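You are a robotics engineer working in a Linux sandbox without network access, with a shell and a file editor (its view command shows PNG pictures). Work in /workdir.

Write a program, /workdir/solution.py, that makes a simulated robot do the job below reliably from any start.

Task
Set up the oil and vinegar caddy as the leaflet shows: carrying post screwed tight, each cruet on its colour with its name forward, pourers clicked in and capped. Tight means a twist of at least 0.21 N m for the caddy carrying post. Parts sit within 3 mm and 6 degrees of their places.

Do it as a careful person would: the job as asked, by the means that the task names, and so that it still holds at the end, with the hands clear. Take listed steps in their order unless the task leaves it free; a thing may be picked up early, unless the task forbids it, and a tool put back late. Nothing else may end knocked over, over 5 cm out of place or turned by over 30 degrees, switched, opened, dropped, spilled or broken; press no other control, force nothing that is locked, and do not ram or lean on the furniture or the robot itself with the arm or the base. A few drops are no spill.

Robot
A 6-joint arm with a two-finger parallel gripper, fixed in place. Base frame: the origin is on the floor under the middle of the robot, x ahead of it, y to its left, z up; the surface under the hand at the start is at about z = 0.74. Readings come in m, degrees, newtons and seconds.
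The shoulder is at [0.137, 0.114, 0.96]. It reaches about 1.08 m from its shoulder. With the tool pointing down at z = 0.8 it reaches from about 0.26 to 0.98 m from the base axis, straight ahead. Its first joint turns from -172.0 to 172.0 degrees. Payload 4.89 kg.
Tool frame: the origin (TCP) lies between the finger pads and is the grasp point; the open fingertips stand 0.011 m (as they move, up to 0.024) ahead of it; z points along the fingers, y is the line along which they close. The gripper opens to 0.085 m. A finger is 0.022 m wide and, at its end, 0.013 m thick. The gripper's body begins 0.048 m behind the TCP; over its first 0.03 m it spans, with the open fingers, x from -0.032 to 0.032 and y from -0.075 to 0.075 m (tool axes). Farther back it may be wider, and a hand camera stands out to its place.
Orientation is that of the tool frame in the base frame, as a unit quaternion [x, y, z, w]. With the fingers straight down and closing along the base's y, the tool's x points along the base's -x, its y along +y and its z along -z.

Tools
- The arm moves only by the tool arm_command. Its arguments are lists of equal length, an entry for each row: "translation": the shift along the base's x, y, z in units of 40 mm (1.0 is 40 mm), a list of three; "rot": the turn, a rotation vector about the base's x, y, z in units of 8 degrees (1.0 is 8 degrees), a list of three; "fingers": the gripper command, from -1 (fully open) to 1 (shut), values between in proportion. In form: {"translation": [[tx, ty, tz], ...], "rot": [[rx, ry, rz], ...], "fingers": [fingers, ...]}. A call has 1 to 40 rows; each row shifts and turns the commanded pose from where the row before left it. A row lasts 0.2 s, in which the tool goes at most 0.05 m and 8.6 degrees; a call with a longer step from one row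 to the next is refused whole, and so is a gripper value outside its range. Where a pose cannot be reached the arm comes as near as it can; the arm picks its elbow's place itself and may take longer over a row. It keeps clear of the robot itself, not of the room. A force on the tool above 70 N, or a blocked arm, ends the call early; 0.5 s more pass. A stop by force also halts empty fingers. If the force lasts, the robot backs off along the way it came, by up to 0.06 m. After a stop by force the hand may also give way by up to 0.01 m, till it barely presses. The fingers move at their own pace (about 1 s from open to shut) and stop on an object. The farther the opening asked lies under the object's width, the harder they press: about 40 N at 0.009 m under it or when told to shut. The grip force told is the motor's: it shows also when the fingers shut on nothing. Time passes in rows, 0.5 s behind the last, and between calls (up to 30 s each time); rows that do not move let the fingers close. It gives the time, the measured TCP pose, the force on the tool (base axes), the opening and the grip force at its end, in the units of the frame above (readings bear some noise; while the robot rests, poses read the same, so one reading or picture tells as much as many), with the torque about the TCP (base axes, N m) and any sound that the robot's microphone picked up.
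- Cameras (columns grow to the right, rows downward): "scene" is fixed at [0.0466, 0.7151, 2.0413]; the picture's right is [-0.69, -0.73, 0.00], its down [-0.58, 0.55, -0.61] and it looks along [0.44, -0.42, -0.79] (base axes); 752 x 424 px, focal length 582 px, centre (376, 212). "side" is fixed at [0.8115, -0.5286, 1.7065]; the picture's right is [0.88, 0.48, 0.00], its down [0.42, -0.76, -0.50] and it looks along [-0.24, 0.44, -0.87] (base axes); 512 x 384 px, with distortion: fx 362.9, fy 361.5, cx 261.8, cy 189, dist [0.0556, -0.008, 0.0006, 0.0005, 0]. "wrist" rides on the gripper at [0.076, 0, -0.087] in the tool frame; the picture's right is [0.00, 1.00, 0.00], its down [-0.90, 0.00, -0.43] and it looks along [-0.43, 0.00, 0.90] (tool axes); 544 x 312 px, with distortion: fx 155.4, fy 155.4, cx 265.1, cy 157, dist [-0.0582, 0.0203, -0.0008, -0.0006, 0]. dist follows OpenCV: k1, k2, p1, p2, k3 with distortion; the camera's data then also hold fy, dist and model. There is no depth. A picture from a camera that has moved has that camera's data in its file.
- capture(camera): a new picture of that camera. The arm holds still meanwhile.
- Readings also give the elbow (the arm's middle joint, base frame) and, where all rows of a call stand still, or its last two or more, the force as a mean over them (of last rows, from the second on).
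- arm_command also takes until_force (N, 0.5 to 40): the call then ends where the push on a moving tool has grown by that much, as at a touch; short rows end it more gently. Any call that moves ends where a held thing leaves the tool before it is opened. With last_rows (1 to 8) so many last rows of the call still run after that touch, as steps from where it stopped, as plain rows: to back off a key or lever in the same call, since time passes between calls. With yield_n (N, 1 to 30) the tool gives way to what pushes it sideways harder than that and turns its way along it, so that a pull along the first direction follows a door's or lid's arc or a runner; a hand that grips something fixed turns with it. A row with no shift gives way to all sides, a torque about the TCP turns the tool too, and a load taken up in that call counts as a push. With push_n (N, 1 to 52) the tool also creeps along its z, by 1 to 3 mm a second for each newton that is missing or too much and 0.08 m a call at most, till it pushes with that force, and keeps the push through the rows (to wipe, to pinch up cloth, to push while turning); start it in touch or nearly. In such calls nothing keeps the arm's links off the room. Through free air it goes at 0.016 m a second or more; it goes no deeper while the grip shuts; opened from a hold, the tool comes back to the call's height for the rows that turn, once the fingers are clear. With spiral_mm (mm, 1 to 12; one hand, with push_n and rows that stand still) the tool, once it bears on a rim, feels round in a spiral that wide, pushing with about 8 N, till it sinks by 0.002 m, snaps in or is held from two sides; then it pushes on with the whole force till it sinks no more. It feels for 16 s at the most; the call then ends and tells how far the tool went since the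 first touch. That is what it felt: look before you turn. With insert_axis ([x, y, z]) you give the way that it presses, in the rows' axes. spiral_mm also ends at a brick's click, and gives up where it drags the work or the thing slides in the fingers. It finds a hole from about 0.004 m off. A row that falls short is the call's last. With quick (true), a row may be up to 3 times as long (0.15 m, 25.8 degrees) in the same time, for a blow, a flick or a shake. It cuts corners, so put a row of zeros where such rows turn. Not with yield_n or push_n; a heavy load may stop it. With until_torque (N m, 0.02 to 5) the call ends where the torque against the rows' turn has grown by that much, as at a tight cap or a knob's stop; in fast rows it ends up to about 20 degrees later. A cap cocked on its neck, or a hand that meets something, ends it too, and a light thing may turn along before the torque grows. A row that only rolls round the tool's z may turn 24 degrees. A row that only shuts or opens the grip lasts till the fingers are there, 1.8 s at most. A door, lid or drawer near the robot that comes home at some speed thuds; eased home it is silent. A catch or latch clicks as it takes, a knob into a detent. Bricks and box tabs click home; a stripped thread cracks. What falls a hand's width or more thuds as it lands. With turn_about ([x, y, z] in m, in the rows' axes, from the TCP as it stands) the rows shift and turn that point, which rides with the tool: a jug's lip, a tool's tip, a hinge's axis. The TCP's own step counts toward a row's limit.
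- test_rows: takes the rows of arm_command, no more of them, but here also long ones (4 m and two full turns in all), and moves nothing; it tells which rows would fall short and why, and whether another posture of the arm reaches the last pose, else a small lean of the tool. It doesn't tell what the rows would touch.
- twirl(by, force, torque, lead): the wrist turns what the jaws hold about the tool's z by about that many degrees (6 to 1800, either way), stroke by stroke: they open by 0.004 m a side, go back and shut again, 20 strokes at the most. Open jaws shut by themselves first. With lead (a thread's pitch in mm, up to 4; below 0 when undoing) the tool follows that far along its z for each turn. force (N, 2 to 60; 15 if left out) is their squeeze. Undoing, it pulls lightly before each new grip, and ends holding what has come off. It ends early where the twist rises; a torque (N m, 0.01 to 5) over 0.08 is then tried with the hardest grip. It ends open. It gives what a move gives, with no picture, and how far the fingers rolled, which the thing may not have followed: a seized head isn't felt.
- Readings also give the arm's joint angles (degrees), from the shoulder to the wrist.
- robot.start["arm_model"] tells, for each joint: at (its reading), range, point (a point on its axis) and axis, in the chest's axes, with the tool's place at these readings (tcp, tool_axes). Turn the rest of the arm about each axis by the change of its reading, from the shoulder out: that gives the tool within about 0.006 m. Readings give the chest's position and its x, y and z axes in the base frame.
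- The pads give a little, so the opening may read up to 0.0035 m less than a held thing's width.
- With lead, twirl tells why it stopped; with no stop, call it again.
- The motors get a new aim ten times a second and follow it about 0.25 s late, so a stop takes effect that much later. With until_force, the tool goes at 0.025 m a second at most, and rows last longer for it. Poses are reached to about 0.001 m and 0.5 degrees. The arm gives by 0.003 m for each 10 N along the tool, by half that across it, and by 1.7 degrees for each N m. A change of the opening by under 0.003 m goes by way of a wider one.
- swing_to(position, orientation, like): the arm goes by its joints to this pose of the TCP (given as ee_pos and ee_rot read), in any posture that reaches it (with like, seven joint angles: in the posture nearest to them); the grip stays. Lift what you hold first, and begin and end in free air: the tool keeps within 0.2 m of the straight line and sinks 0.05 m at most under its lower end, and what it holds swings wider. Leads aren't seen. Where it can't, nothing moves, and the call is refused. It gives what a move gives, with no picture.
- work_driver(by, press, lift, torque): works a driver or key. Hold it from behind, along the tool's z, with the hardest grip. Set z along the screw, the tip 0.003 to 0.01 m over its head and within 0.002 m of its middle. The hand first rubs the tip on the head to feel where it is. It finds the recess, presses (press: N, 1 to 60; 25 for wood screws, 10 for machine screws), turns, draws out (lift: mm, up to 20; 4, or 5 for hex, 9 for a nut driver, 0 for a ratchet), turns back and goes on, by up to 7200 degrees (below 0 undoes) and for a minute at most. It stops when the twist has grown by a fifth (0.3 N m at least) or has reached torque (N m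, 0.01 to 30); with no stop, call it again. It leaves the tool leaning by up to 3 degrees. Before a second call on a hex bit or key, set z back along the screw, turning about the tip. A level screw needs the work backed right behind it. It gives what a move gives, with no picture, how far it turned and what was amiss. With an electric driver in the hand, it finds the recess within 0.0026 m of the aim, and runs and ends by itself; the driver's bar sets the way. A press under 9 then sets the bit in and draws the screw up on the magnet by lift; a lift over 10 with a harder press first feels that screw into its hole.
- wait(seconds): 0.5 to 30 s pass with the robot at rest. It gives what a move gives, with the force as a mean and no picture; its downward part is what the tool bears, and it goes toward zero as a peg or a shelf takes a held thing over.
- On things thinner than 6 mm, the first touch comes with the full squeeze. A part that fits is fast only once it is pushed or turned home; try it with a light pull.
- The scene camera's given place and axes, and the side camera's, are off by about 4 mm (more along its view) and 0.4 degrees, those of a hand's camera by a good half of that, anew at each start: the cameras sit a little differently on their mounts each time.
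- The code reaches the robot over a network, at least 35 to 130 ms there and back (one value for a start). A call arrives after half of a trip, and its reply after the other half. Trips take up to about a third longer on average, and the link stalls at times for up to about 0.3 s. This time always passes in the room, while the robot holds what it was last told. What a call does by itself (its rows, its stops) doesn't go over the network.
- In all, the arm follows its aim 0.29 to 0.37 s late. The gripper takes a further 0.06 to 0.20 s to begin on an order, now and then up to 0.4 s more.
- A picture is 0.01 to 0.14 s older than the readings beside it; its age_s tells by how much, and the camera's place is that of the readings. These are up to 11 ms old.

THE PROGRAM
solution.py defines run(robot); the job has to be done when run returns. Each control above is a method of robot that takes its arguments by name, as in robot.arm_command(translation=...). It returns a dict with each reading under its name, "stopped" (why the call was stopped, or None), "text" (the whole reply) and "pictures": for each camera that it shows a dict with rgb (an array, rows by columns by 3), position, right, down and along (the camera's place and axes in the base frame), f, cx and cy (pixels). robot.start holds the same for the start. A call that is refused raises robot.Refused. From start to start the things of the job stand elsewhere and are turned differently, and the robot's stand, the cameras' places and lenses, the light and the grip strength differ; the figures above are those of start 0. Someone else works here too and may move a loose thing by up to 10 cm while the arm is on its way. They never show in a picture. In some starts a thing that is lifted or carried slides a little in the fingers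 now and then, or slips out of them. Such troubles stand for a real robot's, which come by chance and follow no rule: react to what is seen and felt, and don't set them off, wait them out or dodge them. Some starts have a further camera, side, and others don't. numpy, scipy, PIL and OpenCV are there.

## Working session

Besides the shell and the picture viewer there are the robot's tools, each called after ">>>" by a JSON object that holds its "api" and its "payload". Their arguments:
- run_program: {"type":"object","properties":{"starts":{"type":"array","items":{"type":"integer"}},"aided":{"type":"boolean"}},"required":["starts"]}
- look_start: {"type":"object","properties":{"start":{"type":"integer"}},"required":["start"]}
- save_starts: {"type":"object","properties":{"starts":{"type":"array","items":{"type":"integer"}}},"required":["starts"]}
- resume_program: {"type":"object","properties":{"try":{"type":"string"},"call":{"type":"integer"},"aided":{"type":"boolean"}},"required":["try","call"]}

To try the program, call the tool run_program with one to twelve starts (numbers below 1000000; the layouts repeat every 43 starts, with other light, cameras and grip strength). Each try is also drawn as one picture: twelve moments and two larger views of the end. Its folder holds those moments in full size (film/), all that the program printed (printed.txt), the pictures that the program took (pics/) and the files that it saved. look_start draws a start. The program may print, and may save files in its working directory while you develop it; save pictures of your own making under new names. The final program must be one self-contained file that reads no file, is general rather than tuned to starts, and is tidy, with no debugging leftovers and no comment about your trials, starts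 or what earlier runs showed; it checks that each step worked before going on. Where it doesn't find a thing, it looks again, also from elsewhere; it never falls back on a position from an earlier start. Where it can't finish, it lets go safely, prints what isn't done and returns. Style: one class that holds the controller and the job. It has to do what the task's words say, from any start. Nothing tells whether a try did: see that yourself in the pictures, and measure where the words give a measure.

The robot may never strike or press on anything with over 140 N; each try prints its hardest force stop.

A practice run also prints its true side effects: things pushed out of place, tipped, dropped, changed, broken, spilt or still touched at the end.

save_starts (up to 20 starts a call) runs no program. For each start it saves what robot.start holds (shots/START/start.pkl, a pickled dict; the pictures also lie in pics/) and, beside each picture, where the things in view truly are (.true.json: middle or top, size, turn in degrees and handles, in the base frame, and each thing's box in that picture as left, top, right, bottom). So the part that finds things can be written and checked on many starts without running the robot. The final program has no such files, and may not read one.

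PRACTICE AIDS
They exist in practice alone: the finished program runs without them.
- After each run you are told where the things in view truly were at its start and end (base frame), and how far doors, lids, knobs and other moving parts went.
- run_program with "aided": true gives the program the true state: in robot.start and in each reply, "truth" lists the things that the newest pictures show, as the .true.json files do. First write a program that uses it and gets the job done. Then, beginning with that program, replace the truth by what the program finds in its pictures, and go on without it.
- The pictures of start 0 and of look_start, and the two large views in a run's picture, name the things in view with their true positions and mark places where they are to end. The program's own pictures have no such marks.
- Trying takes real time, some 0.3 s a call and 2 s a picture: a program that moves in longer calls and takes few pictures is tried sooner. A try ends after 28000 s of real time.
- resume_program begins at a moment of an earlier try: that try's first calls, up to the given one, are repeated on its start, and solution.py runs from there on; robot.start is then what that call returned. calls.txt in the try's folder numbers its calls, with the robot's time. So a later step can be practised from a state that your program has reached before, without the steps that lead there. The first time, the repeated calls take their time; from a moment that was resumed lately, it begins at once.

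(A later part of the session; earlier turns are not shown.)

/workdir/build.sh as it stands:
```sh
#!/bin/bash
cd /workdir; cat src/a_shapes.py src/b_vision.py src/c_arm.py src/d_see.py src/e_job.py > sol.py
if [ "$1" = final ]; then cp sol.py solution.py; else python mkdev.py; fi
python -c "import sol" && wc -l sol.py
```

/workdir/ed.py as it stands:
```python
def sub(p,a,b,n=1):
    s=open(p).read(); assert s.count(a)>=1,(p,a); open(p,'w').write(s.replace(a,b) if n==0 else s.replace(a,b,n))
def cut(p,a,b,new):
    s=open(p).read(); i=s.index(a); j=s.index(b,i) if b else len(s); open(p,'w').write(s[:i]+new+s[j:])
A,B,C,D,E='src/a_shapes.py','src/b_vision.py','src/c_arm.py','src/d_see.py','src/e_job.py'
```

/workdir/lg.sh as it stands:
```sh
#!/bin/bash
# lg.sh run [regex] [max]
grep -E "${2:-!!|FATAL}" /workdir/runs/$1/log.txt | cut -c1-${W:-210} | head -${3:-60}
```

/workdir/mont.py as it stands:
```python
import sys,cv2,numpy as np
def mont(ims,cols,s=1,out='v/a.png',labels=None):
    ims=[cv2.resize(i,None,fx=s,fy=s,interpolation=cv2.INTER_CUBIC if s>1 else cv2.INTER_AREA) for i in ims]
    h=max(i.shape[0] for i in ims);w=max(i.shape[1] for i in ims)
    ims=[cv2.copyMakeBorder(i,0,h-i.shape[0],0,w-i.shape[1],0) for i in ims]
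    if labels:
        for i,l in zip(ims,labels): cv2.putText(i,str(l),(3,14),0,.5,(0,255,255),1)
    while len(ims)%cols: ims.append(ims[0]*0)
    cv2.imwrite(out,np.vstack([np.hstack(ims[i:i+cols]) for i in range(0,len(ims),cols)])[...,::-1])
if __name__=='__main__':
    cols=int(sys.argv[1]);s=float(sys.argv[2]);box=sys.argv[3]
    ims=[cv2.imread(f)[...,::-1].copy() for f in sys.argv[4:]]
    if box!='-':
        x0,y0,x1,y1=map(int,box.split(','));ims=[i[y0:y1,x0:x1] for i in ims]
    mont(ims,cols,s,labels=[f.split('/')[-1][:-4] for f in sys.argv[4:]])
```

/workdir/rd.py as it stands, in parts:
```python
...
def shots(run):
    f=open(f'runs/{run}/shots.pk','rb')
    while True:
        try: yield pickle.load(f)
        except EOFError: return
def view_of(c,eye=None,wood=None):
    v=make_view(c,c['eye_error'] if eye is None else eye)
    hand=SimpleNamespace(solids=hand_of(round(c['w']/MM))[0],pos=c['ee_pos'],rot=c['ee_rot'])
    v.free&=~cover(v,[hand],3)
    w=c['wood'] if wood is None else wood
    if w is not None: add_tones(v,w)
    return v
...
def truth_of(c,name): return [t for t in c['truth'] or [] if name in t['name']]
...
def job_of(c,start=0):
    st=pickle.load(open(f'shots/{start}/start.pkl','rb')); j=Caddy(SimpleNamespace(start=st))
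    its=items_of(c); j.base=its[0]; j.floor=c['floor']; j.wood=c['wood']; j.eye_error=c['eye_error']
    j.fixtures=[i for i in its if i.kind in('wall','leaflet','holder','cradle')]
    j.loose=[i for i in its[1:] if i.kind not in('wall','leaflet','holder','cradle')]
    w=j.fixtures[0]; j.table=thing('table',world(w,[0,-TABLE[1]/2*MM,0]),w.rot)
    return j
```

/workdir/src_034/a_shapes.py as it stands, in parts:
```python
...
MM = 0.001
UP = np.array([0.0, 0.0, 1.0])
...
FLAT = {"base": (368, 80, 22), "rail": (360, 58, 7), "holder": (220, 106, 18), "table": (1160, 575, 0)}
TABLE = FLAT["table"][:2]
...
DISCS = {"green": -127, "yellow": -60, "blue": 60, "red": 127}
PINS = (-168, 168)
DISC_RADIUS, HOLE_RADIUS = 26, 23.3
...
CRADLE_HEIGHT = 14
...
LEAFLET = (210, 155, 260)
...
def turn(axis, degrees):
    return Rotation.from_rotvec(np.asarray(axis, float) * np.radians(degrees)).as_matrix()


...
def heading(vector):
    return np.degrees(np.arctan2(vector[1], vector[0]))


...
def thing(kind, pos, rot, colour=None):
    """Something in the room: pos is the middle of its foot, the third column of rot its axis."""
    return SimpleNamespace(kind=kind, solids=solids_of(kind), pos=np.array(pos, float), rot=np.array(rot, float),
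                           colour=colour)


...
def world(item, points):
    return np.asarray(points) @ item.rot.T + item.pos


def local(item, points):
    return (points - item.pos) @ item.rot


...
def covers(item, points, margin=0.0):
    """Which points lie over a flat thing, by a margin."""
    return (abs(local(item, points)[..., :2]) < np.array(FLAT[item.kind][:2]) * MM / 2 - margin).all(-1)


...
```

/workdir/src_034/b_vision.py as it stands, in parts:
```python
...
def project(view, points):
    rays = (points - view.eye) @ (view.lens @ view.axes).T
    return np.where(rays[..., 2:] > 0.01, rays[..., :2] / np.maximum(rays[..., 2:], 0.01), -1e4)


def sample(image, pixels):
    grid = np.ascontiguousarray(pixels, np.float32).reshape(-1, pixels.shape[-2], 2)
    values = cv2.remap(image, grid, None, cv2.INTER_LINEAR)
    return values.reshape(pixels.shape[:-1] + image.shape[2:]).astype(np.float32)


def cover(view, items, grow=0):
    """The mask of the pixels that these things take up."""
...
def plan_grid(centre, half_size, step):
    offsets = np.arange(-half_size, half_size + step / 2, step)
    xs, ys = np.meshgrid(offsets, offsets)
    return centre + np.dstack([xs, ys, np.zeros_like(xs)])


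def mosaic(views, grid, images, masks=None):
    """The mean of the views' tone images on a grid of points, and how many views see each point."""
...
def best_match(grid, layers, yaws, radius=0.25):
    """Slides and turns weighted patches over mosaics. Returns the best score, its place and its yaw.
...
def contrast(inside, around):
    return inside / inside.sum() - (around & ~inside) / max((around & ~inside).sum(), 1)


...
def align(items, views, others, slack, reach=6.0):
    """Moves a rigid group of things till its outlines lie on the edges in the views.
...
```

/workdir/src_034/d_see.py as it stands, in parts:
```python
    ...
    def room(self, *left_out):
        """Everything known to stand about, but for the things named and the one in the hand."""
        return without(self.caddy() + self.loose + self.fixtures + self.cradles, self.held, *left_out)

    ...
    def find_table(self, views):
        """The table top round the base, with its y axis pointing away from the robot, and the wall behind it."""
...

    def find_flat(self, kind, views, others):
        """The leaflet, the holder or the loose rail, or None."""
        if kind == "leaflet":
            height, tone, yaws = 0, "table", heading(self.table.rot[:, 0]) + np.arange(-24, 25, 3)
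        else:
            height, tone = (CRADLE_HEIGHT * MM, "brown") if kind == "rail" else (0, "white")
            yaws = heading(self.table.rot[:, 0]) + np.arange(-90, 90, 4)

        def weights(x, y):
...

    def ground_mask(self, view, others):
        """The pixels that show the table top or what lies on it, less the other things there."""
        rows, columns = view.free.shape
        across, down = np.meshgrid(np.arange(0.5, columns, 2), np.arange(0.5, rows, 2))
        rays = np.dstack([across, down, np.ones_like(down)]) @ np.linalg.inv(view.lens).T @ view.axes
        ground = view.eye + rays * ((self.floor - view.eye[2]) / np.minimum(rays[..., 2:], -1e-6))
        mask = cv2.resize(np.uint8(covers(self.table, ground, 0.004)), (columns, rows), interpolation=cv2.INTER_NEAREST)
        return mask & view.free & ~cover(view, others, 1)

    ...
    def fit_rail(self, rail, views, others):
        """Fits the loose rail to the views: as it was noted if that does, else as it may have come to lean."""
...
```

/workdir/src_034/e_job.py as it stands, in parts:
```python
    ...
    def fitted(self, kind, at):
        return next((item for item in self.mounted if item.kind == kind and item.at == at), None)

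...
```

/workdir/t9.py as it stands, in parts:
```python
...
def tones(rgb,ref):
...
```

>>> {"api": "run_program", "payload": {"starts": [44,46,47,48,49,59,62,65,66,73], "aided": true}}

```text
start 44: the program ran to its end; ended at 1674 s after 675 calls; force stops 0; side effects: none; picture: runs/035_start44/film.png
truly, at the start (base frame, m): cruet caddy base middle [0.69, 0.105, 0.776], turned -91.0 degrees; black caddy pillar middle [0.634, -0.137, 0.76], turned -120.0 degrees; black caddy pillar middle [0.762, 0.092, 0.76], turned 111.0 degrees; caddy guard rail middle [0.836, 0.09, 0.757], turned -90.0 degrees; green cruet middle [0.787, 0.32, 0.801], turned 148.0 degrees; white dust cap middle [0.767, -0.022, 0.754], turned 174.0 degrees; yellow cruet middle [0.6, 0.161, 0.801], turned 150.0 degrees; white dust cap middle [0.659, -0.227, 0.754], turned 32.0 degrees; blue cruet middle [0.84, 0.403, 0.801], turned -105.0 degrees; white dust cap middle [0.583, -0.126, 0.754], turned -179.0 degrees; red cruet middle [0.684, 0.42, 0.801], turned -128.0 degrees; white dust cap middle [0.714, -0.387, 0.754], turned -176.0 degrees; caddy carrying post middle [0.695, -0.153, 0.804], turned 138.0 degrees; steel pourer middle [0.97, -0.194, 0.764], turned 103.0 degrees; steel pourer middle [0.731, -0.437, 0.764], turned -61.0 degrees; steel pourer middle [0.643, -0.325, 0.764], turned -175.0 degrees
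truly, at the end (base frame, m): cruet caddy base middle [0.689, 0.106, 0.776], turned -91.0 degrees; black caddy pillar middle [0.685, -0.062, 0.782], turned -102.0 degrees; black caddy pillar middle [0.693, 0.274, 0.782], turned 120.0 degrees; caddy guard rail middle [0.689, 0.106, 0.798], turned -91.0 degrees; green cruet middle [0.692, 0.232, 0.823], turned -90.0 degrees; white dust cap middle [0.687, -0.019, 0.91], turned 128.0 degrees; yellow cruet middle [0.69, 0.166, 0.823], turned -92.0 degrees; white dust cap middle [0.69, 0.166, 0.91], turned 41.0 degrees; blue cruet middle [0.689, 0.047, 0.823], turned -92.0 degrees; white dust cap middle [0.693, 0.232, 0.91], turned -139.0 degrees; red cruet middle [0.687, -0.02, 0.823], turned -94.0 degrees; white dust cap middle [0.688, 0.047, 0.91], turned 153.0 degrees; caddy carrying post middle [0.689, 0.106, 0.866], turned 108.0 degrees; steel pourer middle [0.687, -0.02, 0.894], turned 90.0 degrees; steel pourer middle [0.689, 0.047, 0.894], turned -62.0 degrees; steel pourer middle [0.69, 0.166, 0.894], turned -128.0 degrees
The caddy is set up.

start 46: the program ran to its end; ended at 2139 s after 860 calls; force stops 0; side effects: none; picture: runs/035_start46/film.png
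truly, at the start (base frame, m): cruet caddy base middle [0.645, 0.022, 0.776], turned -87.0 degrees; black caddy pillar middle [0.822, -0.11, 0.76], turned -49.0 degrees; black caddy pillar middle [0.558, -0.213, 0.76], turned 74.0 degrees; caddy guard rail middle [0.757, 0.01, 0.757], turned -90.0 degrees; green cruet middle [0.806, 0.322, 0.801], turned 153.0 degrees; white dust cap middle [0.62, -0.228, 0.754], turned 118.0 degrees; yellow cruet middle [0.577, 0.36, 0.801], turned -97.0 degrees; white dust cap middle [0.55, -0.16, 0.754], turned -19.0 degrees; blue cruet middle [0.682, 0.308, 0.801], turned 80.0 degrees; white dust cap middle [0.975, -0.197, 0.754], turned 80.0 degrees; red cruet middle [0.887, 0.446, 0.801], turned 139.0 degrees; white dust cap middle [0.604, -0.313, 0.754], turned 4.0 degrees; caddy carrying post middle [0.766, -0.459, 0.804], turned 57.0 degrees; steel pourer middle [0.883, -0.413, 0.764], turned -118.0 degrees; steel pourer middle [0.634, -0.467, 0.764], turned -149.0 degrees; steel pourer middle [0.629, -0.273, 0.764], turned -71.0 degrees
truly, at the end (base frame, m): cruet caddy base middle [0.645, 0.022, 0.776], turned -87.0 degrees; black caddy pillar middle [0.637, 0.19, 0.782], turned -34.0 degrees; black caddy pillar middle [0.653, -0.145, 0.782], turned 57.0 degrees; caddy guard rail middle [0.644, 0.023, 0.798], turned -87.0 degrees; green cruet middle [0.639, 0.149, 0.823], turned -87.0 degrees; white dust cap middle [0.647, -0.037, 0.91], turned 150.0 degrees; yellow cruet middle [0.642, 0.082, 0.823], turned -87.0 degrees; white dust cap middle [0.639, 0.148, 0.91], turned 21.0 degrees; blue cruet middle [0.647, -0.037, 0.823], turned -87.0 degrees; white dust cap middle [0.651, -0.104, 0.91], turned 22.0 degrees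; red cruet middle [0.651, -0.104, 0.823], turned -86.0 degrees; white dust cap middle [0.641, 0.082, 0.91], turned 8.0 degrees; caddy carrying post middle [0.645, 0.022, 0.866], turned 31.0 degrees; steel pourer middle [0.651, -0.104, 0.894], turned -136.0 degrees; steel pourer middle [0.639, 0.149, 0.894], turned -145.0 degrees; steel pourer middle [0.647, -0.037, 0.894], turned -48.0 degrees
the blue cruet: the cruet slipped out of the fingers.
the red cap: the cap slipped out of the fingers.
The caddy is set up.

start 47: the program ran to its end; ended at 1822 s after 723 calls; force stops 0; side effects: none; picture: runs/035_start47/film.png
truly, at the start (base frame, m): cruet caddy base middle [0.513, 0.036, 0.776], turned 82.0 degrees; black caddy pillar middle [0.851, -0.261, 0.76], turned -9.0 degrees; black caddy pillar middle [0.536, -0.302, 0.76], turned 3.0 degrees; caddy guard rail middle [0.662, 0.07, 0.757], turned -86.0 degrees; green cruet middle [0.669, 0.338, 0.801], turned 97.0 degrees; white dust cap middle [0.734, -0.083, 0.754], turned -110.0 degrees; yellow cruet middle [0.525, 0.359, 0.801], turned -106.0 degrees; white dust cap middle [0.454, -0.234, 0.754], turned 61.0 degrees; blue cruet middle [0.604, 0.433, 0.801], turned 54.0 degrees; white dust cap middle [0.463, -0.417, 0.754], turned -107.0 degrees; red cruet middle [0.483, 0.472, 0.801], turned 39.0 degrees; white dust cap middle [0.62, -0.147, 0.754], turned -44.0 degrees; caddy carrying post middle [0.749, -0.438, 0.753], turned -95.0 degrees; steel pourer middle [0.749, 0.017, 0.764], turned 31.0 degrees; steel pourer middle [0.547, -0.21, 0.764], turned 138.0 degrees; steel pourer middle [0.482, -0.282, 0.764], turned 96.0 degrees
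truly, at the end (base frame, m): cruet caddy base middle [0.512, 0.036, 0.776], turned 82.0 degrees; black caddy pillar middle [0.536, 0.202, 0.782], turned 33.0 degrees; black caddy pillar middle [0.488, -0.13, 0.782], turned -25.0 degrees; caddy guard rail middle [0.512, 0.035, 0.798], turned 82.0 degrees; green cruet middle [0.494, -0.089, 0.823], turned 82.0 degrees; white dust cap middle [0.494, -0.089, 0.91], turned -131.0 degrees; yellow cruet middle [0.504, -0.023, 0.823], turned 82.0 degrees; white dust cap middle [0.52, 0.095, 0.91], turned 104.0 degrees; blue cruet middle [0.52, 0.096, 0.823], turned 80.0 degrees; white dust cap middle [0.504, -0.023, 0.91], turned -120.0 degrees; red cruet middle [0.531, 0.162, 0.823], turned 81.0 degrees; white dust cap middle [0.531, 0.162, 0.91], turned -13.0 degrees; caddy carrying post middle [0.512, 0.036, 0.866], turned 66.0 degrees; steel pourer middle [0.504, -0.023, 0.894], turned -17.0 degrees; steel pourer middle [0.531, 0.162, 0.894], turned 158.0 degrees; steel pourer middle [0.52, 0.096, 0.894], turned 168.0 degrees
The caddy is set up.

start 48: the program ran to its end; ended at 1649 s after 654 calls; force stops 0; side effects: none; picture: runs/035_start48/film.png
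truly, at the start (base frame, m): cruet caddy base middle [0.654, 0.224, 0.776], turned -98.0 degrees; black caddy pillar middle [0.635, -0.055, 0.76], turned -142.0 degrees; black caddy pillar middle [0.588, -0.053, 0.76], turned 121.0 degrees; caddy guard rail middle [0.803, 0.182, 0.757], turned -95.0 degrees; green cruet middle [0.651, 0.561, 0.801], turned 92.0 degrees; white dust cap middle [0.812, -0.11, 0.754], turned -26.0 degrees; yellow cruet middle [0.626, 0.624, 0.801], turned 88.0 degrees; white dust cap middle [0.69, 0.006, 0.754], turned 23.0 degrees; blue cruet middle [0.785, 0.466, 0.801], turned 5.0 degrees; white dust cap middle [1.051, -0.04, 0.754], turned -169.0 degrees; red cruet middle [0.631, 0.462, 0.801], turned 44.0 degrees; white dust cap middle [0.556, -0.223, 0.754], turned -114.0 degrees; caddy carrying post middle [0.746, 0.144, 0.763], turned -157.0 degrees; steel pourer middle [0.833, -0.175, 0.764], turned 58.0 degrees; steel pourer middle [0.553, 0.064, 0.764], turned 165.0 degrees; steel pourer middle [0.608, -0.35, 0.764], turned -1.0 degrees
truly, at the end (base frame, m): cruet caddy base middle [0.654, 0.224, 0.776], turned -98.0 degrees; black caddy pillar middle [0.678, 0.39, 0.782], turned -140.0 degrees; black caddy pillar middle [0.629, 0.058, 0.782], turned 133.0 degrees; caddy guard rail middle [0.653, 0.224, 0.798], turned -99.0 degrees; green cruet middle [0.673, 0.349, 0.823], turned -98.0 degrees; white dust cap middle [0.644, 0.163, 0.91], turned -14.0 degrees; yellow cruet middle [0.662, 0.282, 0.823], turned -99.0 degrees; white dust cap middle [0.673, 0.348, 0.91], turned 48.0 degrees; blue cruet middle [0.644, 0.164, 0.823], turned -99.0 degrees; white dust cap middle [0.634, 0.098, 0.91], turned 141.0 degrees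; red cruet middle [0.634, 0.098, 0.823], turned -100.0 degrees; white dust cap middle [0.662, 0.282, 0.91], turned -47.0 degrees; caddy carrying post middle [0.654, 0.224, 0.866], turned -132.0 degrees; steel pourer middle [0.673, 0.349, 0.894], turned 81.0 degrees; steel pourer middle [0.644, 0.164, 0.894], turned -142.0 degrees; steel pourer middle [0.634, 0.098, 0.894], turned -13.0 degrees
The caddy is set up.

start 49: the program ran to its end; ended at 1793 s after 776 calls; force stops 0; side effects: none; picture: runs/035_start49/film.png
truly, at the start (base frame, m): cruet caddy base middle [0.675, 0.048, 0.776], turned -92.0 degrees; black caddy pillar middle [0.599, -0.229, 0.76], turned 0.0 degrees; black caddy pillar middle [0.554, 0.104, 0.76], turned 63.0 degrees; caddy guard rail middle [0.794, 0.056, 0.757], turned -87.0 degrees; green cruet middle [0.617, 0.342, 0.801], turned -67.0 degrees; white dust cap middle [0.582, -0.151, 0.754], turned -142.0 degrees; yellow cruet middle [0.579, 0.261, 0.801], turned 137.0 degrees; white dust cap middle [0.867, 0.005, 0.754], turned 100.0 degrees; blue cruet middle [0.701, 0.458, 0.801], turned 162.0 degrees; white dust cap middle [0.815, -0.157, 0.754], turned -24.0 degrees; red cruet middle [0.529, 0.332, 0.801], turned -3.0 degrees; white dust cap middle [0.696, -0.437, 0.754], turned 128.0 degrees; caddy carrying post middle [0.575, -0.056, 0.804], turned 175.0 degrees; steel pourer middle [0.588, -0.107, 0.764], turned -104.0 degrees; steel pourer middle [0.882, -0.227, 0.764], turned 93.0 degrees; steel pourer middle [0.975, -0.23, 0.764], turned -168.0 degrees
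truly, at the end (base frame, m): cruet caddy base middle [0.675, 0.05, 0.776], turned -92.0 degrees; black caddy pillar middle [0.68, 0.218, 0.782], turned 39.0 degrees; black caddy pillar middle [0.67, -0.118, 0.782], turned 61.0 degrees; caddy guard rail middle [0.675, 0.05, 0.798], turned -92.0 degrees; green cruet middle [0.677, 0.177, 0.823], turned -92.0 degrees; white dust cap middle [0.677, 0.109, 0.91], turned -120.0 degrees; yellow cruet middle [0.677, 0.109, 0.823], turned -92.0 degrees; white dust cap middle [0.677, 0.177, 0.91], turned 116.0 degrees; blue cruet middle [0.672, -0.01, 0.823], turned -91.0 degrees; white dust cap middle [0.672, -0.01, 0.91], turned -36.0 degrees; red cruet middle [0.67, -0.078, 0.823], turned -92.0 degrees; white dust cap middle [0.67, -0.078, 0.91], turned 115.0 degrees; caddy carrying post middle [0.675, 0.05, 0.866], turned 144.0 degrees; steel pourer middle [0.677, 0.109, 0.894], turned -105.0 degrees; steel pourer middle [0.677, 0.177, 0.894], turned 101.0 degrees; steel pourer middle [0.67, -0.078, 0.894], turned 171.0 degrees
the red cap: the cap isn't where it was.
The caddy is set up.

start 59: the program ran to its end; ended at 1811 s after 719 calls; force stops 0; side effects: none; picture: runs/035_start59/film.png
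truly, at the start (base frame, m): cruet caddy base middle [0.768, 0.14, 0.776], turned -95.0 degrees; black caddy pillar middle [0.918, -0.083, 0.76], turned 120.0 degrees; black caddy pillar middle [0.676, -0.173, 0.76], turned -104.0 degrees; caddy guard rail middle [0.886, 0.14, 0.757], turned -90.0 degrees; green cruet middle [0.797, 0.424, 0.801], turned 154.0 degrees; white dust cap middle [0.716, -0.153, 0.754], turned 43.0 degrees; yellow cruet middle [0.696, 0.523, 0.801], turned 91.0 degrees; white dust cap middle [0.945, -0.001, 0.754], turned 110.0 degrees; blue cruet middle [0.766, 0.552, 0.801], turned -39.0 degrees; white dust cap middle [0.673, -0.108, 0.754], turned -35.0 degrees; red cruet middle [0.652, 0.385, 0.801], turned 74.0 degrees; white dust cap middle [0.924, -0.33, 0.754], turned 99.0 degrees; caddy carrying post middle [0.923, -0.243, 0.804], turned -117.0 degrees; steel pourer middle [0.701, -0.37, 0.764], turned -117.0 degrees; steel pourer middle [0.725, -0.166, 0.752], turned 89.0 degrees; steel pourer middle [0.85, -0.356, 0.764], turned 106.0 degrees
truly, at the end (base frame, m): cruet caddy base middle [0.768, 0.14, 0.776], turned -95.0 degrees; black caddy pillar middle [0.754, -0.027, 0.782], turned 74.0 degrees; black caddy pillar middle [0.781, 0.308, 0.782], turned -89.0 degrees; caddy guard rail middle [0.768, 0.14, 0.798], turned -95.0 degrees; green cruet middle [0.778, 0.266, 0.823], turned -94.0 degrees; white dust cap middle [0.778, 0.266, 0.91], turned 58.0 degrees; yellow cruet middle [0.772, 0.2, 0.823], turned -93.0 degrees; white dust cap middle [0.772, 0.199, 0.91], turned 143.0 degrees; blue cruet middle [0.762, 0.08, 0.823], turned -95.0 degrees; white dust cap middle [0.761, 0.08, 0.91], turned -20.0 degrees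; red cruet middle [0.756, 0.013, 0.823], turned -93.0 degrees; white dust cap middle [0.756, 0.013, 0.91], turned 95.0 degrees; caddy carrying post middle [0.768, 0.14, 0.866], turned -134.0 degrees; steel pourer middle [0.778, 0.266, 0.894], turned -63.0 degrees; steel pourer middle [0.756, 0.013, 0.894], turned 92.0 degrees; steel pourer middle [0.772, 0.2, 0.894], turned 141.0 degrees
The caddy is set up.

start 62: the program ran to its end; ended at 1914 s after 779 calls; force stops 0; side effects: none; picture: runs/035_start62/film.png
truly, at the start (base frame, m): cruet caddy base middle [0.607, 0.054, 0.776], turned -86.0 degrees; black caddy pillar middle [0.535, -0.397, 0.76], turned -120.0 degrees; black caddy pillar middle [0.526, -0.056, 0.76], turned -8.0 degrees; caddy guard rail middle [0.725, 0.023, 0.757], turned -97.0 degrees; green cruet middle [0.595, 0.486, 0.801], turned 152.0 degrees; white dust cap middle [0.782, -0.209, 0.754], turned -78.0 degrees; yellow cruet middle [0.511, 0.174, 0.801], turned 75.0 degrees; white dust cap middle [0.514, -0.466, 0.754], turned -137.0 degrees; blue cruet middle [0.613, 0.377, 0.801], turned -25.0 degrees; white dust cap middle [0.882, -0.265, 0.754], turned -94.0 degrees; red cruet middle [0.748, 0.467, 0.801], turned -62.0 degrees; white dust cap middle [0.585, -0.35, 0.754], turned 33.0 degrees; caddy carrying post middle [0.75, -0.069, 0.765], turned 45.0 degrees; steel pourer middle [0.511, 0.071, 0.764], turned -15.0 degrees; steel pourer middle [0.887, -0.357, 0.764], turned -102.0 degrees; steel pourer middle [0.841, -0.389, 0.764], turned -168.0 degrees
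truly, at the end (base frame, m): cruet caddy base middle [0.606, 0.054, 0.776], turned -87.0 degrees; black caddy pillar middle [0.596, 0.222, 0.782], turned -109.0 degrees; black caddy pillar middle [0.616, -0.114, 0.782], turned -14.0 degrees; caddy guard rail middle [0.607, 0.054, 0.798], turned -87.0 degrees; green cruet middle [0.598, 0.18, 0.823], turned -85.0 degrees; white dust cap middle [0.614, -0.072, 0.91], turned -91.0 degrees; yellow cruet middle [0.601, 0.114, 0.823], turned -87.0 degrees; white dust cap middle [0.598, 0.18, 0.91], turned -124.0 degrees; blue cruet middle [0.609, -0.005, 0.823], turned -87.0 degrees; white dust cap middle [0.609, -0.005, 0.91], turned -81.0 degrees; red cruet middle [0.614, -0.072, 0.823], turned -88.0 degrees; white dust cap middle [0.601, 0.114, 0.91], turned 39.0 degrees; caddy carrying post middle [0.606, 0.054, 0.866], turned 103.0 degrees; steel pourer middle [0.601, 0.114, 0.894], turned -20.0 degrees; steel pourer middle [0.609, -0.005, 0.894], turned -138.0 degrees; steel pourer middle [0.614, -0.072, 0.894], turned 175.0 degrees
the blue cruet: the cruet doesn't go in.
The caddy is set up.

start 65: the program ran to its end; ended at 1505 s after 611 calls; force stops 0; side effects: none; picture: runs/035_start65/film.png
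truly, at the start (base frame, m): cruet caddy base middle [0.714, 0.064, 0.776], turned -91.0 degrees; black caddy pillar middle [0.617, -0.387, 0.76], turned 142.0 degrees; black caddy pillar middle [0.602, -0.039, 0.76], turned -37.0 degrees; caddy guard rail middle [0.818, 0.029, 0.757], turned -93.0 degrees; green cruet middle [0.7, 0.348, 0.801], turned 19.0 degrees; white dust cap middle [0.989, -0.357, 0.754], turned -101.0 degrees; yellow cruet middle [0.61, 0.315, 0.801], turned 46.0 degrees; white dust cap middle [0.69, -0.282, 0.754], turned -22.0 degrees; blue cruet middle [0.82, 0.374, 0.801], turned -73.0 degrees; white dust cap middle [0.87, -0.381, 0.754], turned 113.0 degrees; red cruet middle [0.608, 0.16, 0.801], turned -93.0 degrees; white dust cap middle [0.717, -0.479, 0.754], turned 112.0 degrees; caddy carrying post middle [0.91, -0.244, 0.804], turned -28.0 degrees; steel pourer middle [0.613, 0.011, 0.764], turned 26.0 degrees; steel pourer middle [0.939, -0.389, 0.764], turned -92.0 degrees; steel pourer middle [0.915, -0.159, 0.764], turned -105.0 degrees
truly, at the end (base frame, m): cruet caddy base middle [0.713, 0.067, 0.776], turned -91.0 degrees; black caddy pillar middle [0.718, 0.235, 0.782], turned 150.0 degrees; black caddy pillar middle [0.709, -0.101, 0.782], turned -79.0 degrees; caddy guard rail middle [0.714, 0.067, 0.798], turned -92.0 degrees; green cruet middle [0.717, 0.193, 0.823], turned -91.0 degrees; white dust cap middle [0.709, -0.059, 0.91], turned -82.0 degrees; yellow cruet middle [0.714, 0.128, 0.823], turned -91.0 degrees; white dust cap middle [0.714, 0.128, 0.91], turned 6.0 degrees; blue cruet middle [0.712, 0.008, 0.823], turned -90.0 degrees; white dust cap middle [0.712, 0.008, 0.91], turned 111.0 degrees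; red cruet middle [0.709, -0.059, 0.823], turned -90.0 degrees; white dust cap middle [0.717, 0.193, 0.91], turned 118.0 degrees; caddy carrying post middle [0.713, 0.067, 0.866], turned -48.0 degrees; steel pourer middle [0.714, 0.128, 0.894], turned 65.0 degrees; steel pourer middle [0.709, -0.059, 0.894], turned -81.0 degrees; steel pourer middle [0.717, 0.193, 0.894], turned -94.0 degrees
The caddy is set up.

start 66: the program ran to its end; ended at 1733 s after 736 calls; force stops 0; side effects: none; picture: runs/035_start66/film.png
truly, at the start (base frame, m): cruet caddy base middle [0.622, 0.032, 0.776], turned -89.0 degrees; black caddy pillar middle [0.527, -0.13, 0.76], turned 81.0 degrees; black caddy pillar middle [0.72, -0.453, 0.76], turned -138.0 degrees; caddy guard rail middle [0.734, -0.002, 0.757], turned -87.0 degrees; green cruet middle [0.704, 0.323, 0.801], turned -12.0 degrees; white dust cap middle [0.504, -0.198, 0.754], turned 162.0 degrees; yellow cruet middle [0.883, 0.365, 0.801], turned -99.0 degrees; white dust cap middle [0.872, -0.237, 0.754], turned -95.0 degrees; blue cruet middle [0.717, 0.232, 0.801], turned 60.0 degrees; white dust cap middle [0.659, -0.476, 0.754], turned 157.0 degrees; red cruet middle [0.582, 0.322, 0.801], turned -53.0 degrees; white dust cap middle [0.855, -0.368, 0.754], turned -93.0 degrees; caddy carrying post middle [0.734, 0.011, 0.767], turned -87.0 degrees; steel pourer middle [0.525, 0.016, 0.764], turned -62.0 degrees; steel pourer middle [0.605, -0.278, 0.755], turned -156.0 degrees; steel pourer middle [0.877, -0.18, 0.764], turned 97.0 degrees
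truly, at the end (base frame, m): cruet caddy base middle [0.622, 0.034, 0.776], turned -89.0 degrees; black caddy pillar middle [0.619, 0.202, 0.782], turned 122.0 degrees; black caddy pillar middle [0.625, -0.134, 0.782], turned -117.0 degrees; caddy guard rail middle [0.622, 0.034, 0.798], turned -89.0 degrees; green cruet middle [0.618, 0.162, 0.823], turned -88.0 degrees; white dust cap middle [0.618, 0.162, 0.91], turned -151.0 degrees; yellow cruet middle [0.621, 0.094, 0.823], turned -91.0 degrees; white dust cap middle [0.624, -0.092, 0.91], turned -83.0 degrees; blue cruet middle [0.623, -0.028, 0.823], turned -89.0 degrees; white dust cap middle [0.623, -0.027, 0.91], turned 156.0 degrees; red cruet middle [0.624, -0.092, 0.823], turned -89.0 degrees; white dust cap middle [0.622, 0.094, 0.91], turned -93.0 degrees; caddy carrying post middle [0.622, 0.034, 0.866], turned 118.0 degrees; steel pourer middle [0.621, 0.094, 0.894], turned -101.0 degrees; steel pourer middle [0.624, -0.092, 0.894], turned -168.0 degrees; steel pourer middle [0.623, -0.028, 0.894], turned 128.0 degrees
The caddy is set up.

start 73: the program ran to its end; ended at 1796 s after 737 calls; force stops 0; side effects: none; picture: runs/035_start73/film.png
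truly, at the start (base frame, m): cruet caddy base middle [0.724, 0.17, 0.776], turned -92.0 degrees; black caddy pillar middle [0.896, -0.265, 0.76], turned 161.0 degrees; black caddy pillar middle [0.61, -0.192, 0.76], turned 109.0 degrees; caddy guard rail middle [0.833, 0.173, 0.757], turned -88.0 degrees; green cruet middle [0.826, 0.429, 0.801], turned 31.0 degrees; white dust cap middle [0.646, -0.248, 0.754], turned -72.0 degrees; yellow cruet middle [0.63, 0.66, 0.801], turned -112.0 degrees; white dust cap middle [0.839, -0.328, 0.754], turned -159.0 degrees; blue cruet middle [0.696, 0.518, 0.801], turned -11.0 degrees; white dust cap middle [0.65, -0.21, 0.754], turned 127.0 degrees; red cruet middle [0.616, 0.49, 0.801], turned 96.0 degrees; white dust cap middle [0.611, -0.078, 0.754], turned 132.0 degrees; caddy carrying post middle [0.702, -0.142, 0.804], turned 102.0 degrees; steel pourer middle [0.935, -0.198, 0.764], turned 52.0 degrees; steel pourer middle [0.614, -0.335, 0.764], turned 47.0 degrees; steel pourer middle [0.895, -0.205, 0.752], turned -78.0 degrees
truly, at the end (base frame, m): cruet caddy base middle [0.725, 0.17, 0.776], turned -92.0 degrees; black caddy pillar middle [0.729, 0.338, 0.782], turned -180.0 degrees; black caddy pillar middle [0.72, 0.003, 0.782], turned 127.0 degrees; caddy guard rail middle [0.724, 0.17, 0.798], turned -92.0 degrees; green cruet middle [0.728, 0.297, 0.823], turned -91.0 degrees; white dust cap middle [0.722, 0.111, 0.91], turned -31.0 degrees; yellow cruet middle [0.725, 0.23, 0.823], turned -91.0 degrees; white dust cap middle [0.727, 0.297, 0.91], turned -142.0 degrees; blue cruet middle [0.722, 0.111, 0.823], turned -92.0 degrees; white dust cap middle [0.72, 0.044, 0.91], turned 136.0 degrees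; red cruet middle [0.72, 0.044, 0.823], turned -92.0 degrees; white dust cap middle [0.725, 0.23, 0.91], turned 160.0 degrees; caddy carrying post middle [0.725, 0.17, 0.866], turned 81.0 degrees; steel pourer middle [0.725, 0.23, 0.894], turned 80.0 degrees; steel pourer middle [0.72, 0.044, 0.894], turned 46.0 degrees; steel pourer middle [0.722, 0.111, 0.894], turned 3.0 degrees
The caddy is set up.
```

```bash
cd /workdir; grep -H END runs/035*/log.txt | sed 's/runs.//; s/.log.txt:[^ ]* END//'; grep -l -i "crack" runs/03*/log.txt; rm -f runs/035*/shots.pk; cat > t63.py <<'EOF'
from rd import *
from mont import mont
import sys,itertools
ims=[]
for run,n0 in (('031_start31',50),('031_start29',54)):
    S=list(itertools.islice(shots(run),n0,n0+21))
    t=[t for c in S for t in truth_of(c,'rail')][0]; mid=np.array(t['centre']); print(t)
    V=[view_of(c) for c in S]
    V=sorted([v for v in V if sample(v.free,project(v,mid[None]))[0]>.5],key=lambda v:np.linalg.norm(v.eye-mid))[:5:2]
    ims+=[v.rgb[:230,60:484] for v in V]
mont(ims,3,1)
EOF
python t63.py
```

```text
035_start44 green [ 1. -0.] 1.4 yellow [-0.  -0.4] -0.6 blue [-1.   1.4] -0.6 red [-1.  1.] -2.6
035_start46 green [0.1 0.1] 0.3 yellow [ 0.2 -0.1] 0.3 blue [-0.7 -0.8] 0.3 red [-0.6 -0. ] 1.3
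035_start47 green [ 0.7 -0.1] 0.2 yellow [ 0.5 -0.5] 0.2 blue [0.5 0.7] -1.8 red [ 0.4 -0.8] -0.8
035_start48 green [0.5 0.8] 0.4 yellow [ 1.4 -0.3] -0.6 blue [ 0.8 -0.9] -0.6 red [ 0.5 -1.1] -1.6
035_start49 green [-0.  -1.8] -0.3 yellow [1.  0.2] -0.3 blue [ 0.1 -1.2] 0.7 red [ 1.1 -1.2] -0.3
035_start59 green [0.8 0.1] 0.6 yellow [ 0.1 -0.6] 1.6 blue [ 0.5 -0.9] -0.4 red [ 0.8 -1.5] 1.6
035_start62 green [ 0.7 -0.5] 1.6 yellow [-0.2 -1.4] -0.4 blue [-0.9 -0.5] -0.4 red [-0.7  0.5] -1.4
035_start65 green [0.9 0.4] 0.5 yellow [-1.  -0.9] 0.5 blue [-1.   0.3] 1.5 red [-0.9 -0.9] 1.5
035_start66 green [-1.1 -1.7] 1.0 yellow [-0.   0.1] -2.0 blue [ 2.  -0.1] -0.0 red [-1.  -0.2] -0.0
035_start73 green [ 0.2 -0.2] 0.5 yellow [ 0.3 -1.4] 0.5 blue [-0.7 -1.2] -0.5 red [-0.7 -1.4] -0.5
{'name': 'caddy guard rail', 'centre': [0.777, 0.125, 0.777], 'size': [0.36, 0.058, 0.007], 'yaw': -18.0, 'tilt': 30, 'foot_top_z': [0.741, 0.813]}
{'name': 'caddy guard rail', 'centre': [0.685, 0.044, 0.758], 'size': [0.36, 0.058, 0.007], 'yaw': -91.0, 'tilt': 150, 'foot_top_z': [0.74, 0.775]}
```

View /workdir/v/a.png

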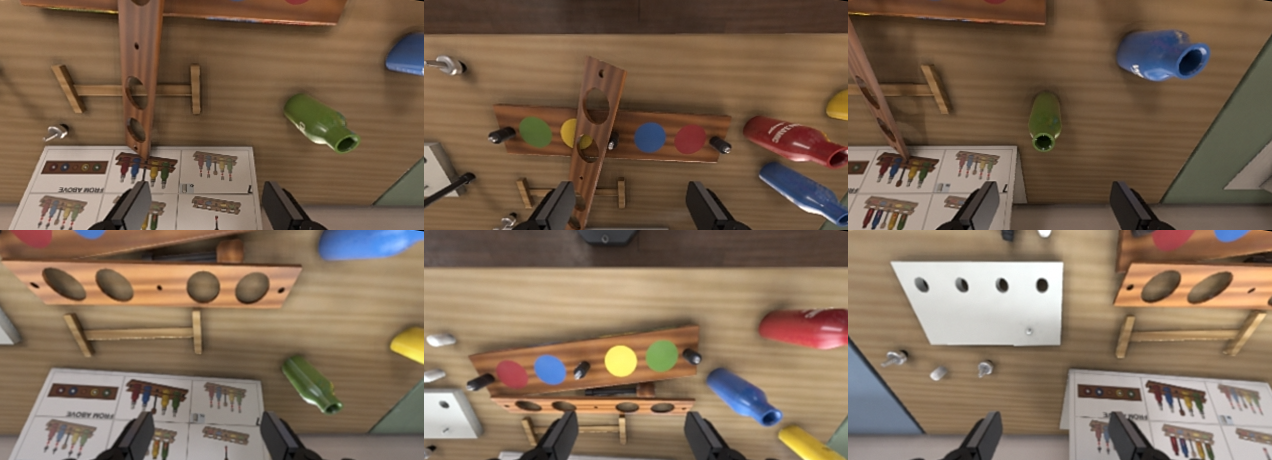

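```bash
cd /workdir && python - <<'EOF'
from ed import *
cut(D,"    def find_flat(self, kind, views, others):","    def ground_mask(",'''    def find_flat(self, kind, views, others, height=0):
        """The leaflet, the holder or the loose rail, if it lies at about this height over the table; or None."""
        tone = {"leaflet": "table", "holder": "white", "rail": "brown"}[kind]
        turns = np.arange(-24, 25, 3) if kind == "leaflet" else np.arange(-90, 90, 4)

        def weights(x, y):
            if kind == "leaflet":
                return -contrast((abs(x) < LEAFLET[0]) & (y > 0) & (y < 60),
                                 (abs(x) < LEAFLET[0] + 20) & (abs(y - 15) < 45))
            length, width, _ = FLAT[kind]
            inside = (abs(x) < length / 2) & (abs(y) < width / 2)
            for at in DISCS.values() if kind == "rail" else ():
                inside &= np.hypot(x - at, y) > HOLE_RADIUS
            return contrast(inside, (abs(x) < length / 2 + 15) & (abs(y) < width / 2 + 15))

        top = self.floor + (height + (FLAT[kind][2] if kind in FLAT else 0)) * MM
        grid = plan_grid(np.r_[self.table.pos[:2], top], TABLE[0] * MM / 2 + 0.03, 5 * MM)
        masks = [view.free & ~cover(view, others, 1) for view in views]
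        image, seen = mosaic(views, grid, [view.tones[tone] for view in views], masks)
        inside = covers(self.table, grid, 0.005)
        image = (image - 0.5) * np.minimum(seen, 1) * inside if kind == "leaflet" else image * inside
        score, place, yaw = best_match(grid, [(image, weights)], heading(self.table.rot[:, 0]) + turns)
        poses = {"leaflet": [(0, 0)], "holder": [(0, 0), (0, 180)], "rail": [(height, 0), (0, 0)]}[kind]
        items = [thing(kind, [*place[:2], self.floor + lift * MM], turn(UP, yaw + half)) for lift, half in poses]
        for item in items:
            item.support, _ = align([item], views, others, [0.01, 0.01, 0, 0, 0, 0.05])
            item.likeness = score
        return max(items, key=lambda item: item.support) if score > (0.15 if kind == "rail" else 0.3) else None

    def find_rail(self, views):
        """The loose rail, on its cradle or wherever it has come to lie or lean; or None."""
        others = self.room(self.fixtures[0], *self.cradles)
        rails = [self.find_flat("rail", views, others, CRADLE_HEIGHT)]
        if not rails[0] or rails[0].support < 0.5:
            rails += [self.find_flat("rail", views, others, height) for height in (30, 45)]
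            for rail in filter(None, rails):
                self.fit_rail(rail, sorted(views, key=lambda view: np.linalg.norm(view.eye - rail.pos))[:5], others)
        return max(filter(None, rails), key=lambda rail: rail.support, default=None)

    def find_flats(self, views):
        """Notes afresh where the table, the wall, the loose rail, the leaflet and the holder are."""
        self.fixtures, self.loose = [self.find_table(views)], []
        self.loose = [] if self.fitted("rail", 0) else list(filter(None, [self.find_rail(views)]))
        for kind in ("leaflet", "holder"):
            self.fixtures.extend(filter(None, [self.find_flat(kind, views, self.room(self.fixtures[0], *self.cradles))]))

''')
EOF
./build.sh; cat > t64.py <<'EOF'
# rail finding in surveys after drops
from rd import *
from mont import mont
import sys,itertools,time
def surveys(run):
    cur=[]
    for c in shots(run):
        if 'survey' in c['who'] and 'look' in c['who']: cur.append(c)
        elif cur:
            yield cur[:21],c; cur=[]
ims=[]
for run in sys.argv[2:]:
  for n,(S,nxt) in enumerate(surveys(run)):
    if str(n) not in sys.argv[1]: continue
    V=[view_of(c) for c in S]; j=job_of(nxt); its=j.loose
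    j.mounted=[i for i in its if i.kind=='pillar' and covers(j.base,i.pos) and i.pos[2]>j.floor+.015]
    for i in j.mounted: i.at=min(PINS,key=lambda a:abs(a-local(j.base,i.pos)[0]*1e3))
    j.cradles=[i for i in j.fixtures if i.kind=='cradle']; j.fixtures=j.fixtures[:1]; j.loose=[]
    t=[t for c in S for t in truth_of(c,'rail')][-1]; mid=np.array(t['centre']); t0=time.time()
    r=j.find_rail(V)
    print(run,n,t['tilt'],t['yaw'],f'{time.time()-t0:.0f}s',r and (f"L{getattr(r,'likeness',0):.2f} S{r.support:.2f}",(world(r,[0,0,.0035])-mid)*1e3,round(np.degrees(np.arccos(min(1,r.rot[2,2])))),round(heading(r.rot[:,0]))),flush=True)
    if n>=int(sys.argv[1][-1]): break
EOF
python t64.py 012 031_start31 031_start29 031_start25 031_start9 > /tmp/a.txt 2>&1 & python t64.py 01 031_start26 031_start27 031_start3 031_start7 029_start26 029_start27 029_start28 029_start3 > /tmp/b.txt 2>&1; wait; cat /tmp/a.txt /tmp/b.txt
```

```text
1850 sol.py
031_start31 0 0 -90.0 2s ('L0.64 S0.77', array([1.26, 0.12, 0.24]), 0, -90)
031_start31 1 30 -18.0 17s ('L0.25 S0.75', array([ 1.22, -0.48, -0.48]), 30, -18)
031_start31 2 30 -18.0 17s ('L0.26 S0.75', array([ 1.36, -0.46, -0.7 ]), 30, -18)
031_start29 0 0 -93.0 2s ('L0.52 S0.75', array([1.04, 0.69, 0.38]), 0, -93)
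031_start29 1 150 -91.0 15s ('L0.27 S0.57', array([1.58, 1.24, 0.95]), 24, -91)
031_start29 2 150 -91.0 18s ('L0.38 S0.47', array([1.78, 1.36, 2.05]), 26, -91)
031_start25 0 0 -86.0 2s ('L0.52 S0.74', array([1.28, 0.11, 1.  ]), 0, -86)
031_start25 1 4 -79.0 15s ('L0.53 S0.60', array([1.24, 0.22, 2.75]), 2, -79)
031_start25 2 157 85.0 15s ('L0.35 S0.74', array([1.36, 0.1 , 1.38]), 23, -95)
031_start9 0 0 -90.0 2s ('L0.60 S0.62', array([-0.24,  1.25,  0.61]), 0, -90)
031_start9 1 8 -91.0 17s ('L0.35 S0.67', array([0.06, 1.14, 3.42]), 7, -91)
031_start9 2 148 -93.0 17s ('L0.29 S0.43', array([0.22, 0.63, 3.25]), 29, -93)
031_start26 0 0 -90.0 1s ('L0.61 S0.72', array([-0.26, -0.23,  0.06]), 0, -90)
031_start26 1 0 -90.0 4s None
031_start27 0 0 -92.0 1s ('L0.63 S0.65', array([0.82, 0.97, 0.4 ]), 0, -92)
031_start27 1 23 94.0 17s ('L0.26 S0.55', array([0.2 , 1.  , 3.47]), 17, -86)
031_start3 0 0 -90.0 2s ('L0.61 S0.78', array([-0.02, -0.1 ,  0.46]), 0, -90)
031_start3 1 0 -87.0 8s ('L0.17 S0.37', array([  6.46, -70.39,  -9.46]), 0, -87)
031_start7 0 0 -91.0 2s ('L0.56 S0.72', array([ 0.14, -0.37, -0.61]), 0, -91)
031_start7 1 0 -91.0 2s ('L0.58 S0.73', array([ 0.52, -0.07, -0.61]), 0, -91)
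029_start26 0 0 -90.0 1s ('L0.60 S0.73', array([-0.38, -0.37, -0.11]), 0, -90)
029_start26 1 0 -88.0 1s ('L0.64 S0.76', array([ 0.03, -0.13, -0.11]), 0, -88)
029_start27 0 0 -92.0 1s ('L0.63 S0.67', array([0.83, 1.07, 0.66]), 0, -92)
029_start27 1 0 67.0 11s ('L0.36 S0.70', array([0.28, 1.61, 1.98]), 1, -113)
029_start28 0 0 -89.0 2s ('L0.65 S0.69', array([ 0.05, -0.72,  0.9 ]), 0, -89)
029_start28 1 0 -89.0 2s ('L0.65 S0.70', array([-0.  , -0.83,  0.9 ]), 0, -89)
029_start3 0 0 -90.0 2s ('L0.61 S0.77', array([-0.11,  0.02,  0.26]), 0, -90)
029_start3 1 172 -87.0 18s ('L0.68 S0.62', array([-0.03, -1.02,  1.01]), 6, -87)
```

```bash
cd /workdir && W=200 ./lg.sh 031_start3 'DROP|!!|survey|rail' 20; W=200 ./lg.sh 031_start26 'DROP|!!|survey|rail' 20 | tail -7
```

```text
[65|30] survey 16 loose, fixtures ['wall', 'leaflet', 'holder'] cpu 33
[130|47] inspect rail@[756.7   9.8 757.7] t0 L0.61 S0.82 err[-0.3 -0.2  0.7] t0 dyaw -0.1
[138|48] pick rail gap 12 tilt 0 w 57.4 F 21.1 inhand [-0.4  0.   9.2]
[141|48] DROP rail 8 10 [644.4  21.7 839. ] in base [ 0.  0. 99.]
[144|48] !! set_in RuntimeError('test drop')  _send2
[151|50] check_seat off [ 0.5 -0.1  0.9] rail@[645.1  21.8 798.4] t0 L0.45 S0.77 err[ 0.1 -0.2  0.4] t0 dyaw -0.1
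[194|71] survey 13 loose, fixtures ['wall', 'leaflet', 'holder'] cpu 64
[198|73] check_seat off [ 0.4 -0.2  1.3] rail@[644.8  21.8 798.8] t0 L0.45 S0.75 err[-0.2 -0.2  0.8] t0 dyaw -0.1
[198|73] mount ('rail', None, 0) t 399.0 cpu 65
[160|52] pick rail gap 12 tilt 0 w 57.9 F 42.8 inhand [0.1 0.  9.4]
[163|52] DROP rail 7 10 [544.9 140.1 838.6] in base [ 0.  0. 99.]
[166|52] !! set_in RuntimeError('test drop')  _send2
[173|54] check_seat off [ 0.4 -0.5  0.6] rail@[545.4 139.2 797.7] t0 L0.45 S0.77 err[-0.6 -0.8 -0.3] t0 dyaw -0.0
[216|75] survey 13 loose, fixtures ['wall', 'leaflet', 'holder'] cpu 70
[220|77] check_seat off [ 0.4 -0.6  0.9] rail@[545.4 139.4 797.9] t0 L0.45 S0.74 err[-0.6 -0.6 -0.1] t0 dyaw -0.1
[220|77] mount ('rail', None, 0) t 471.9 cpu 71
```

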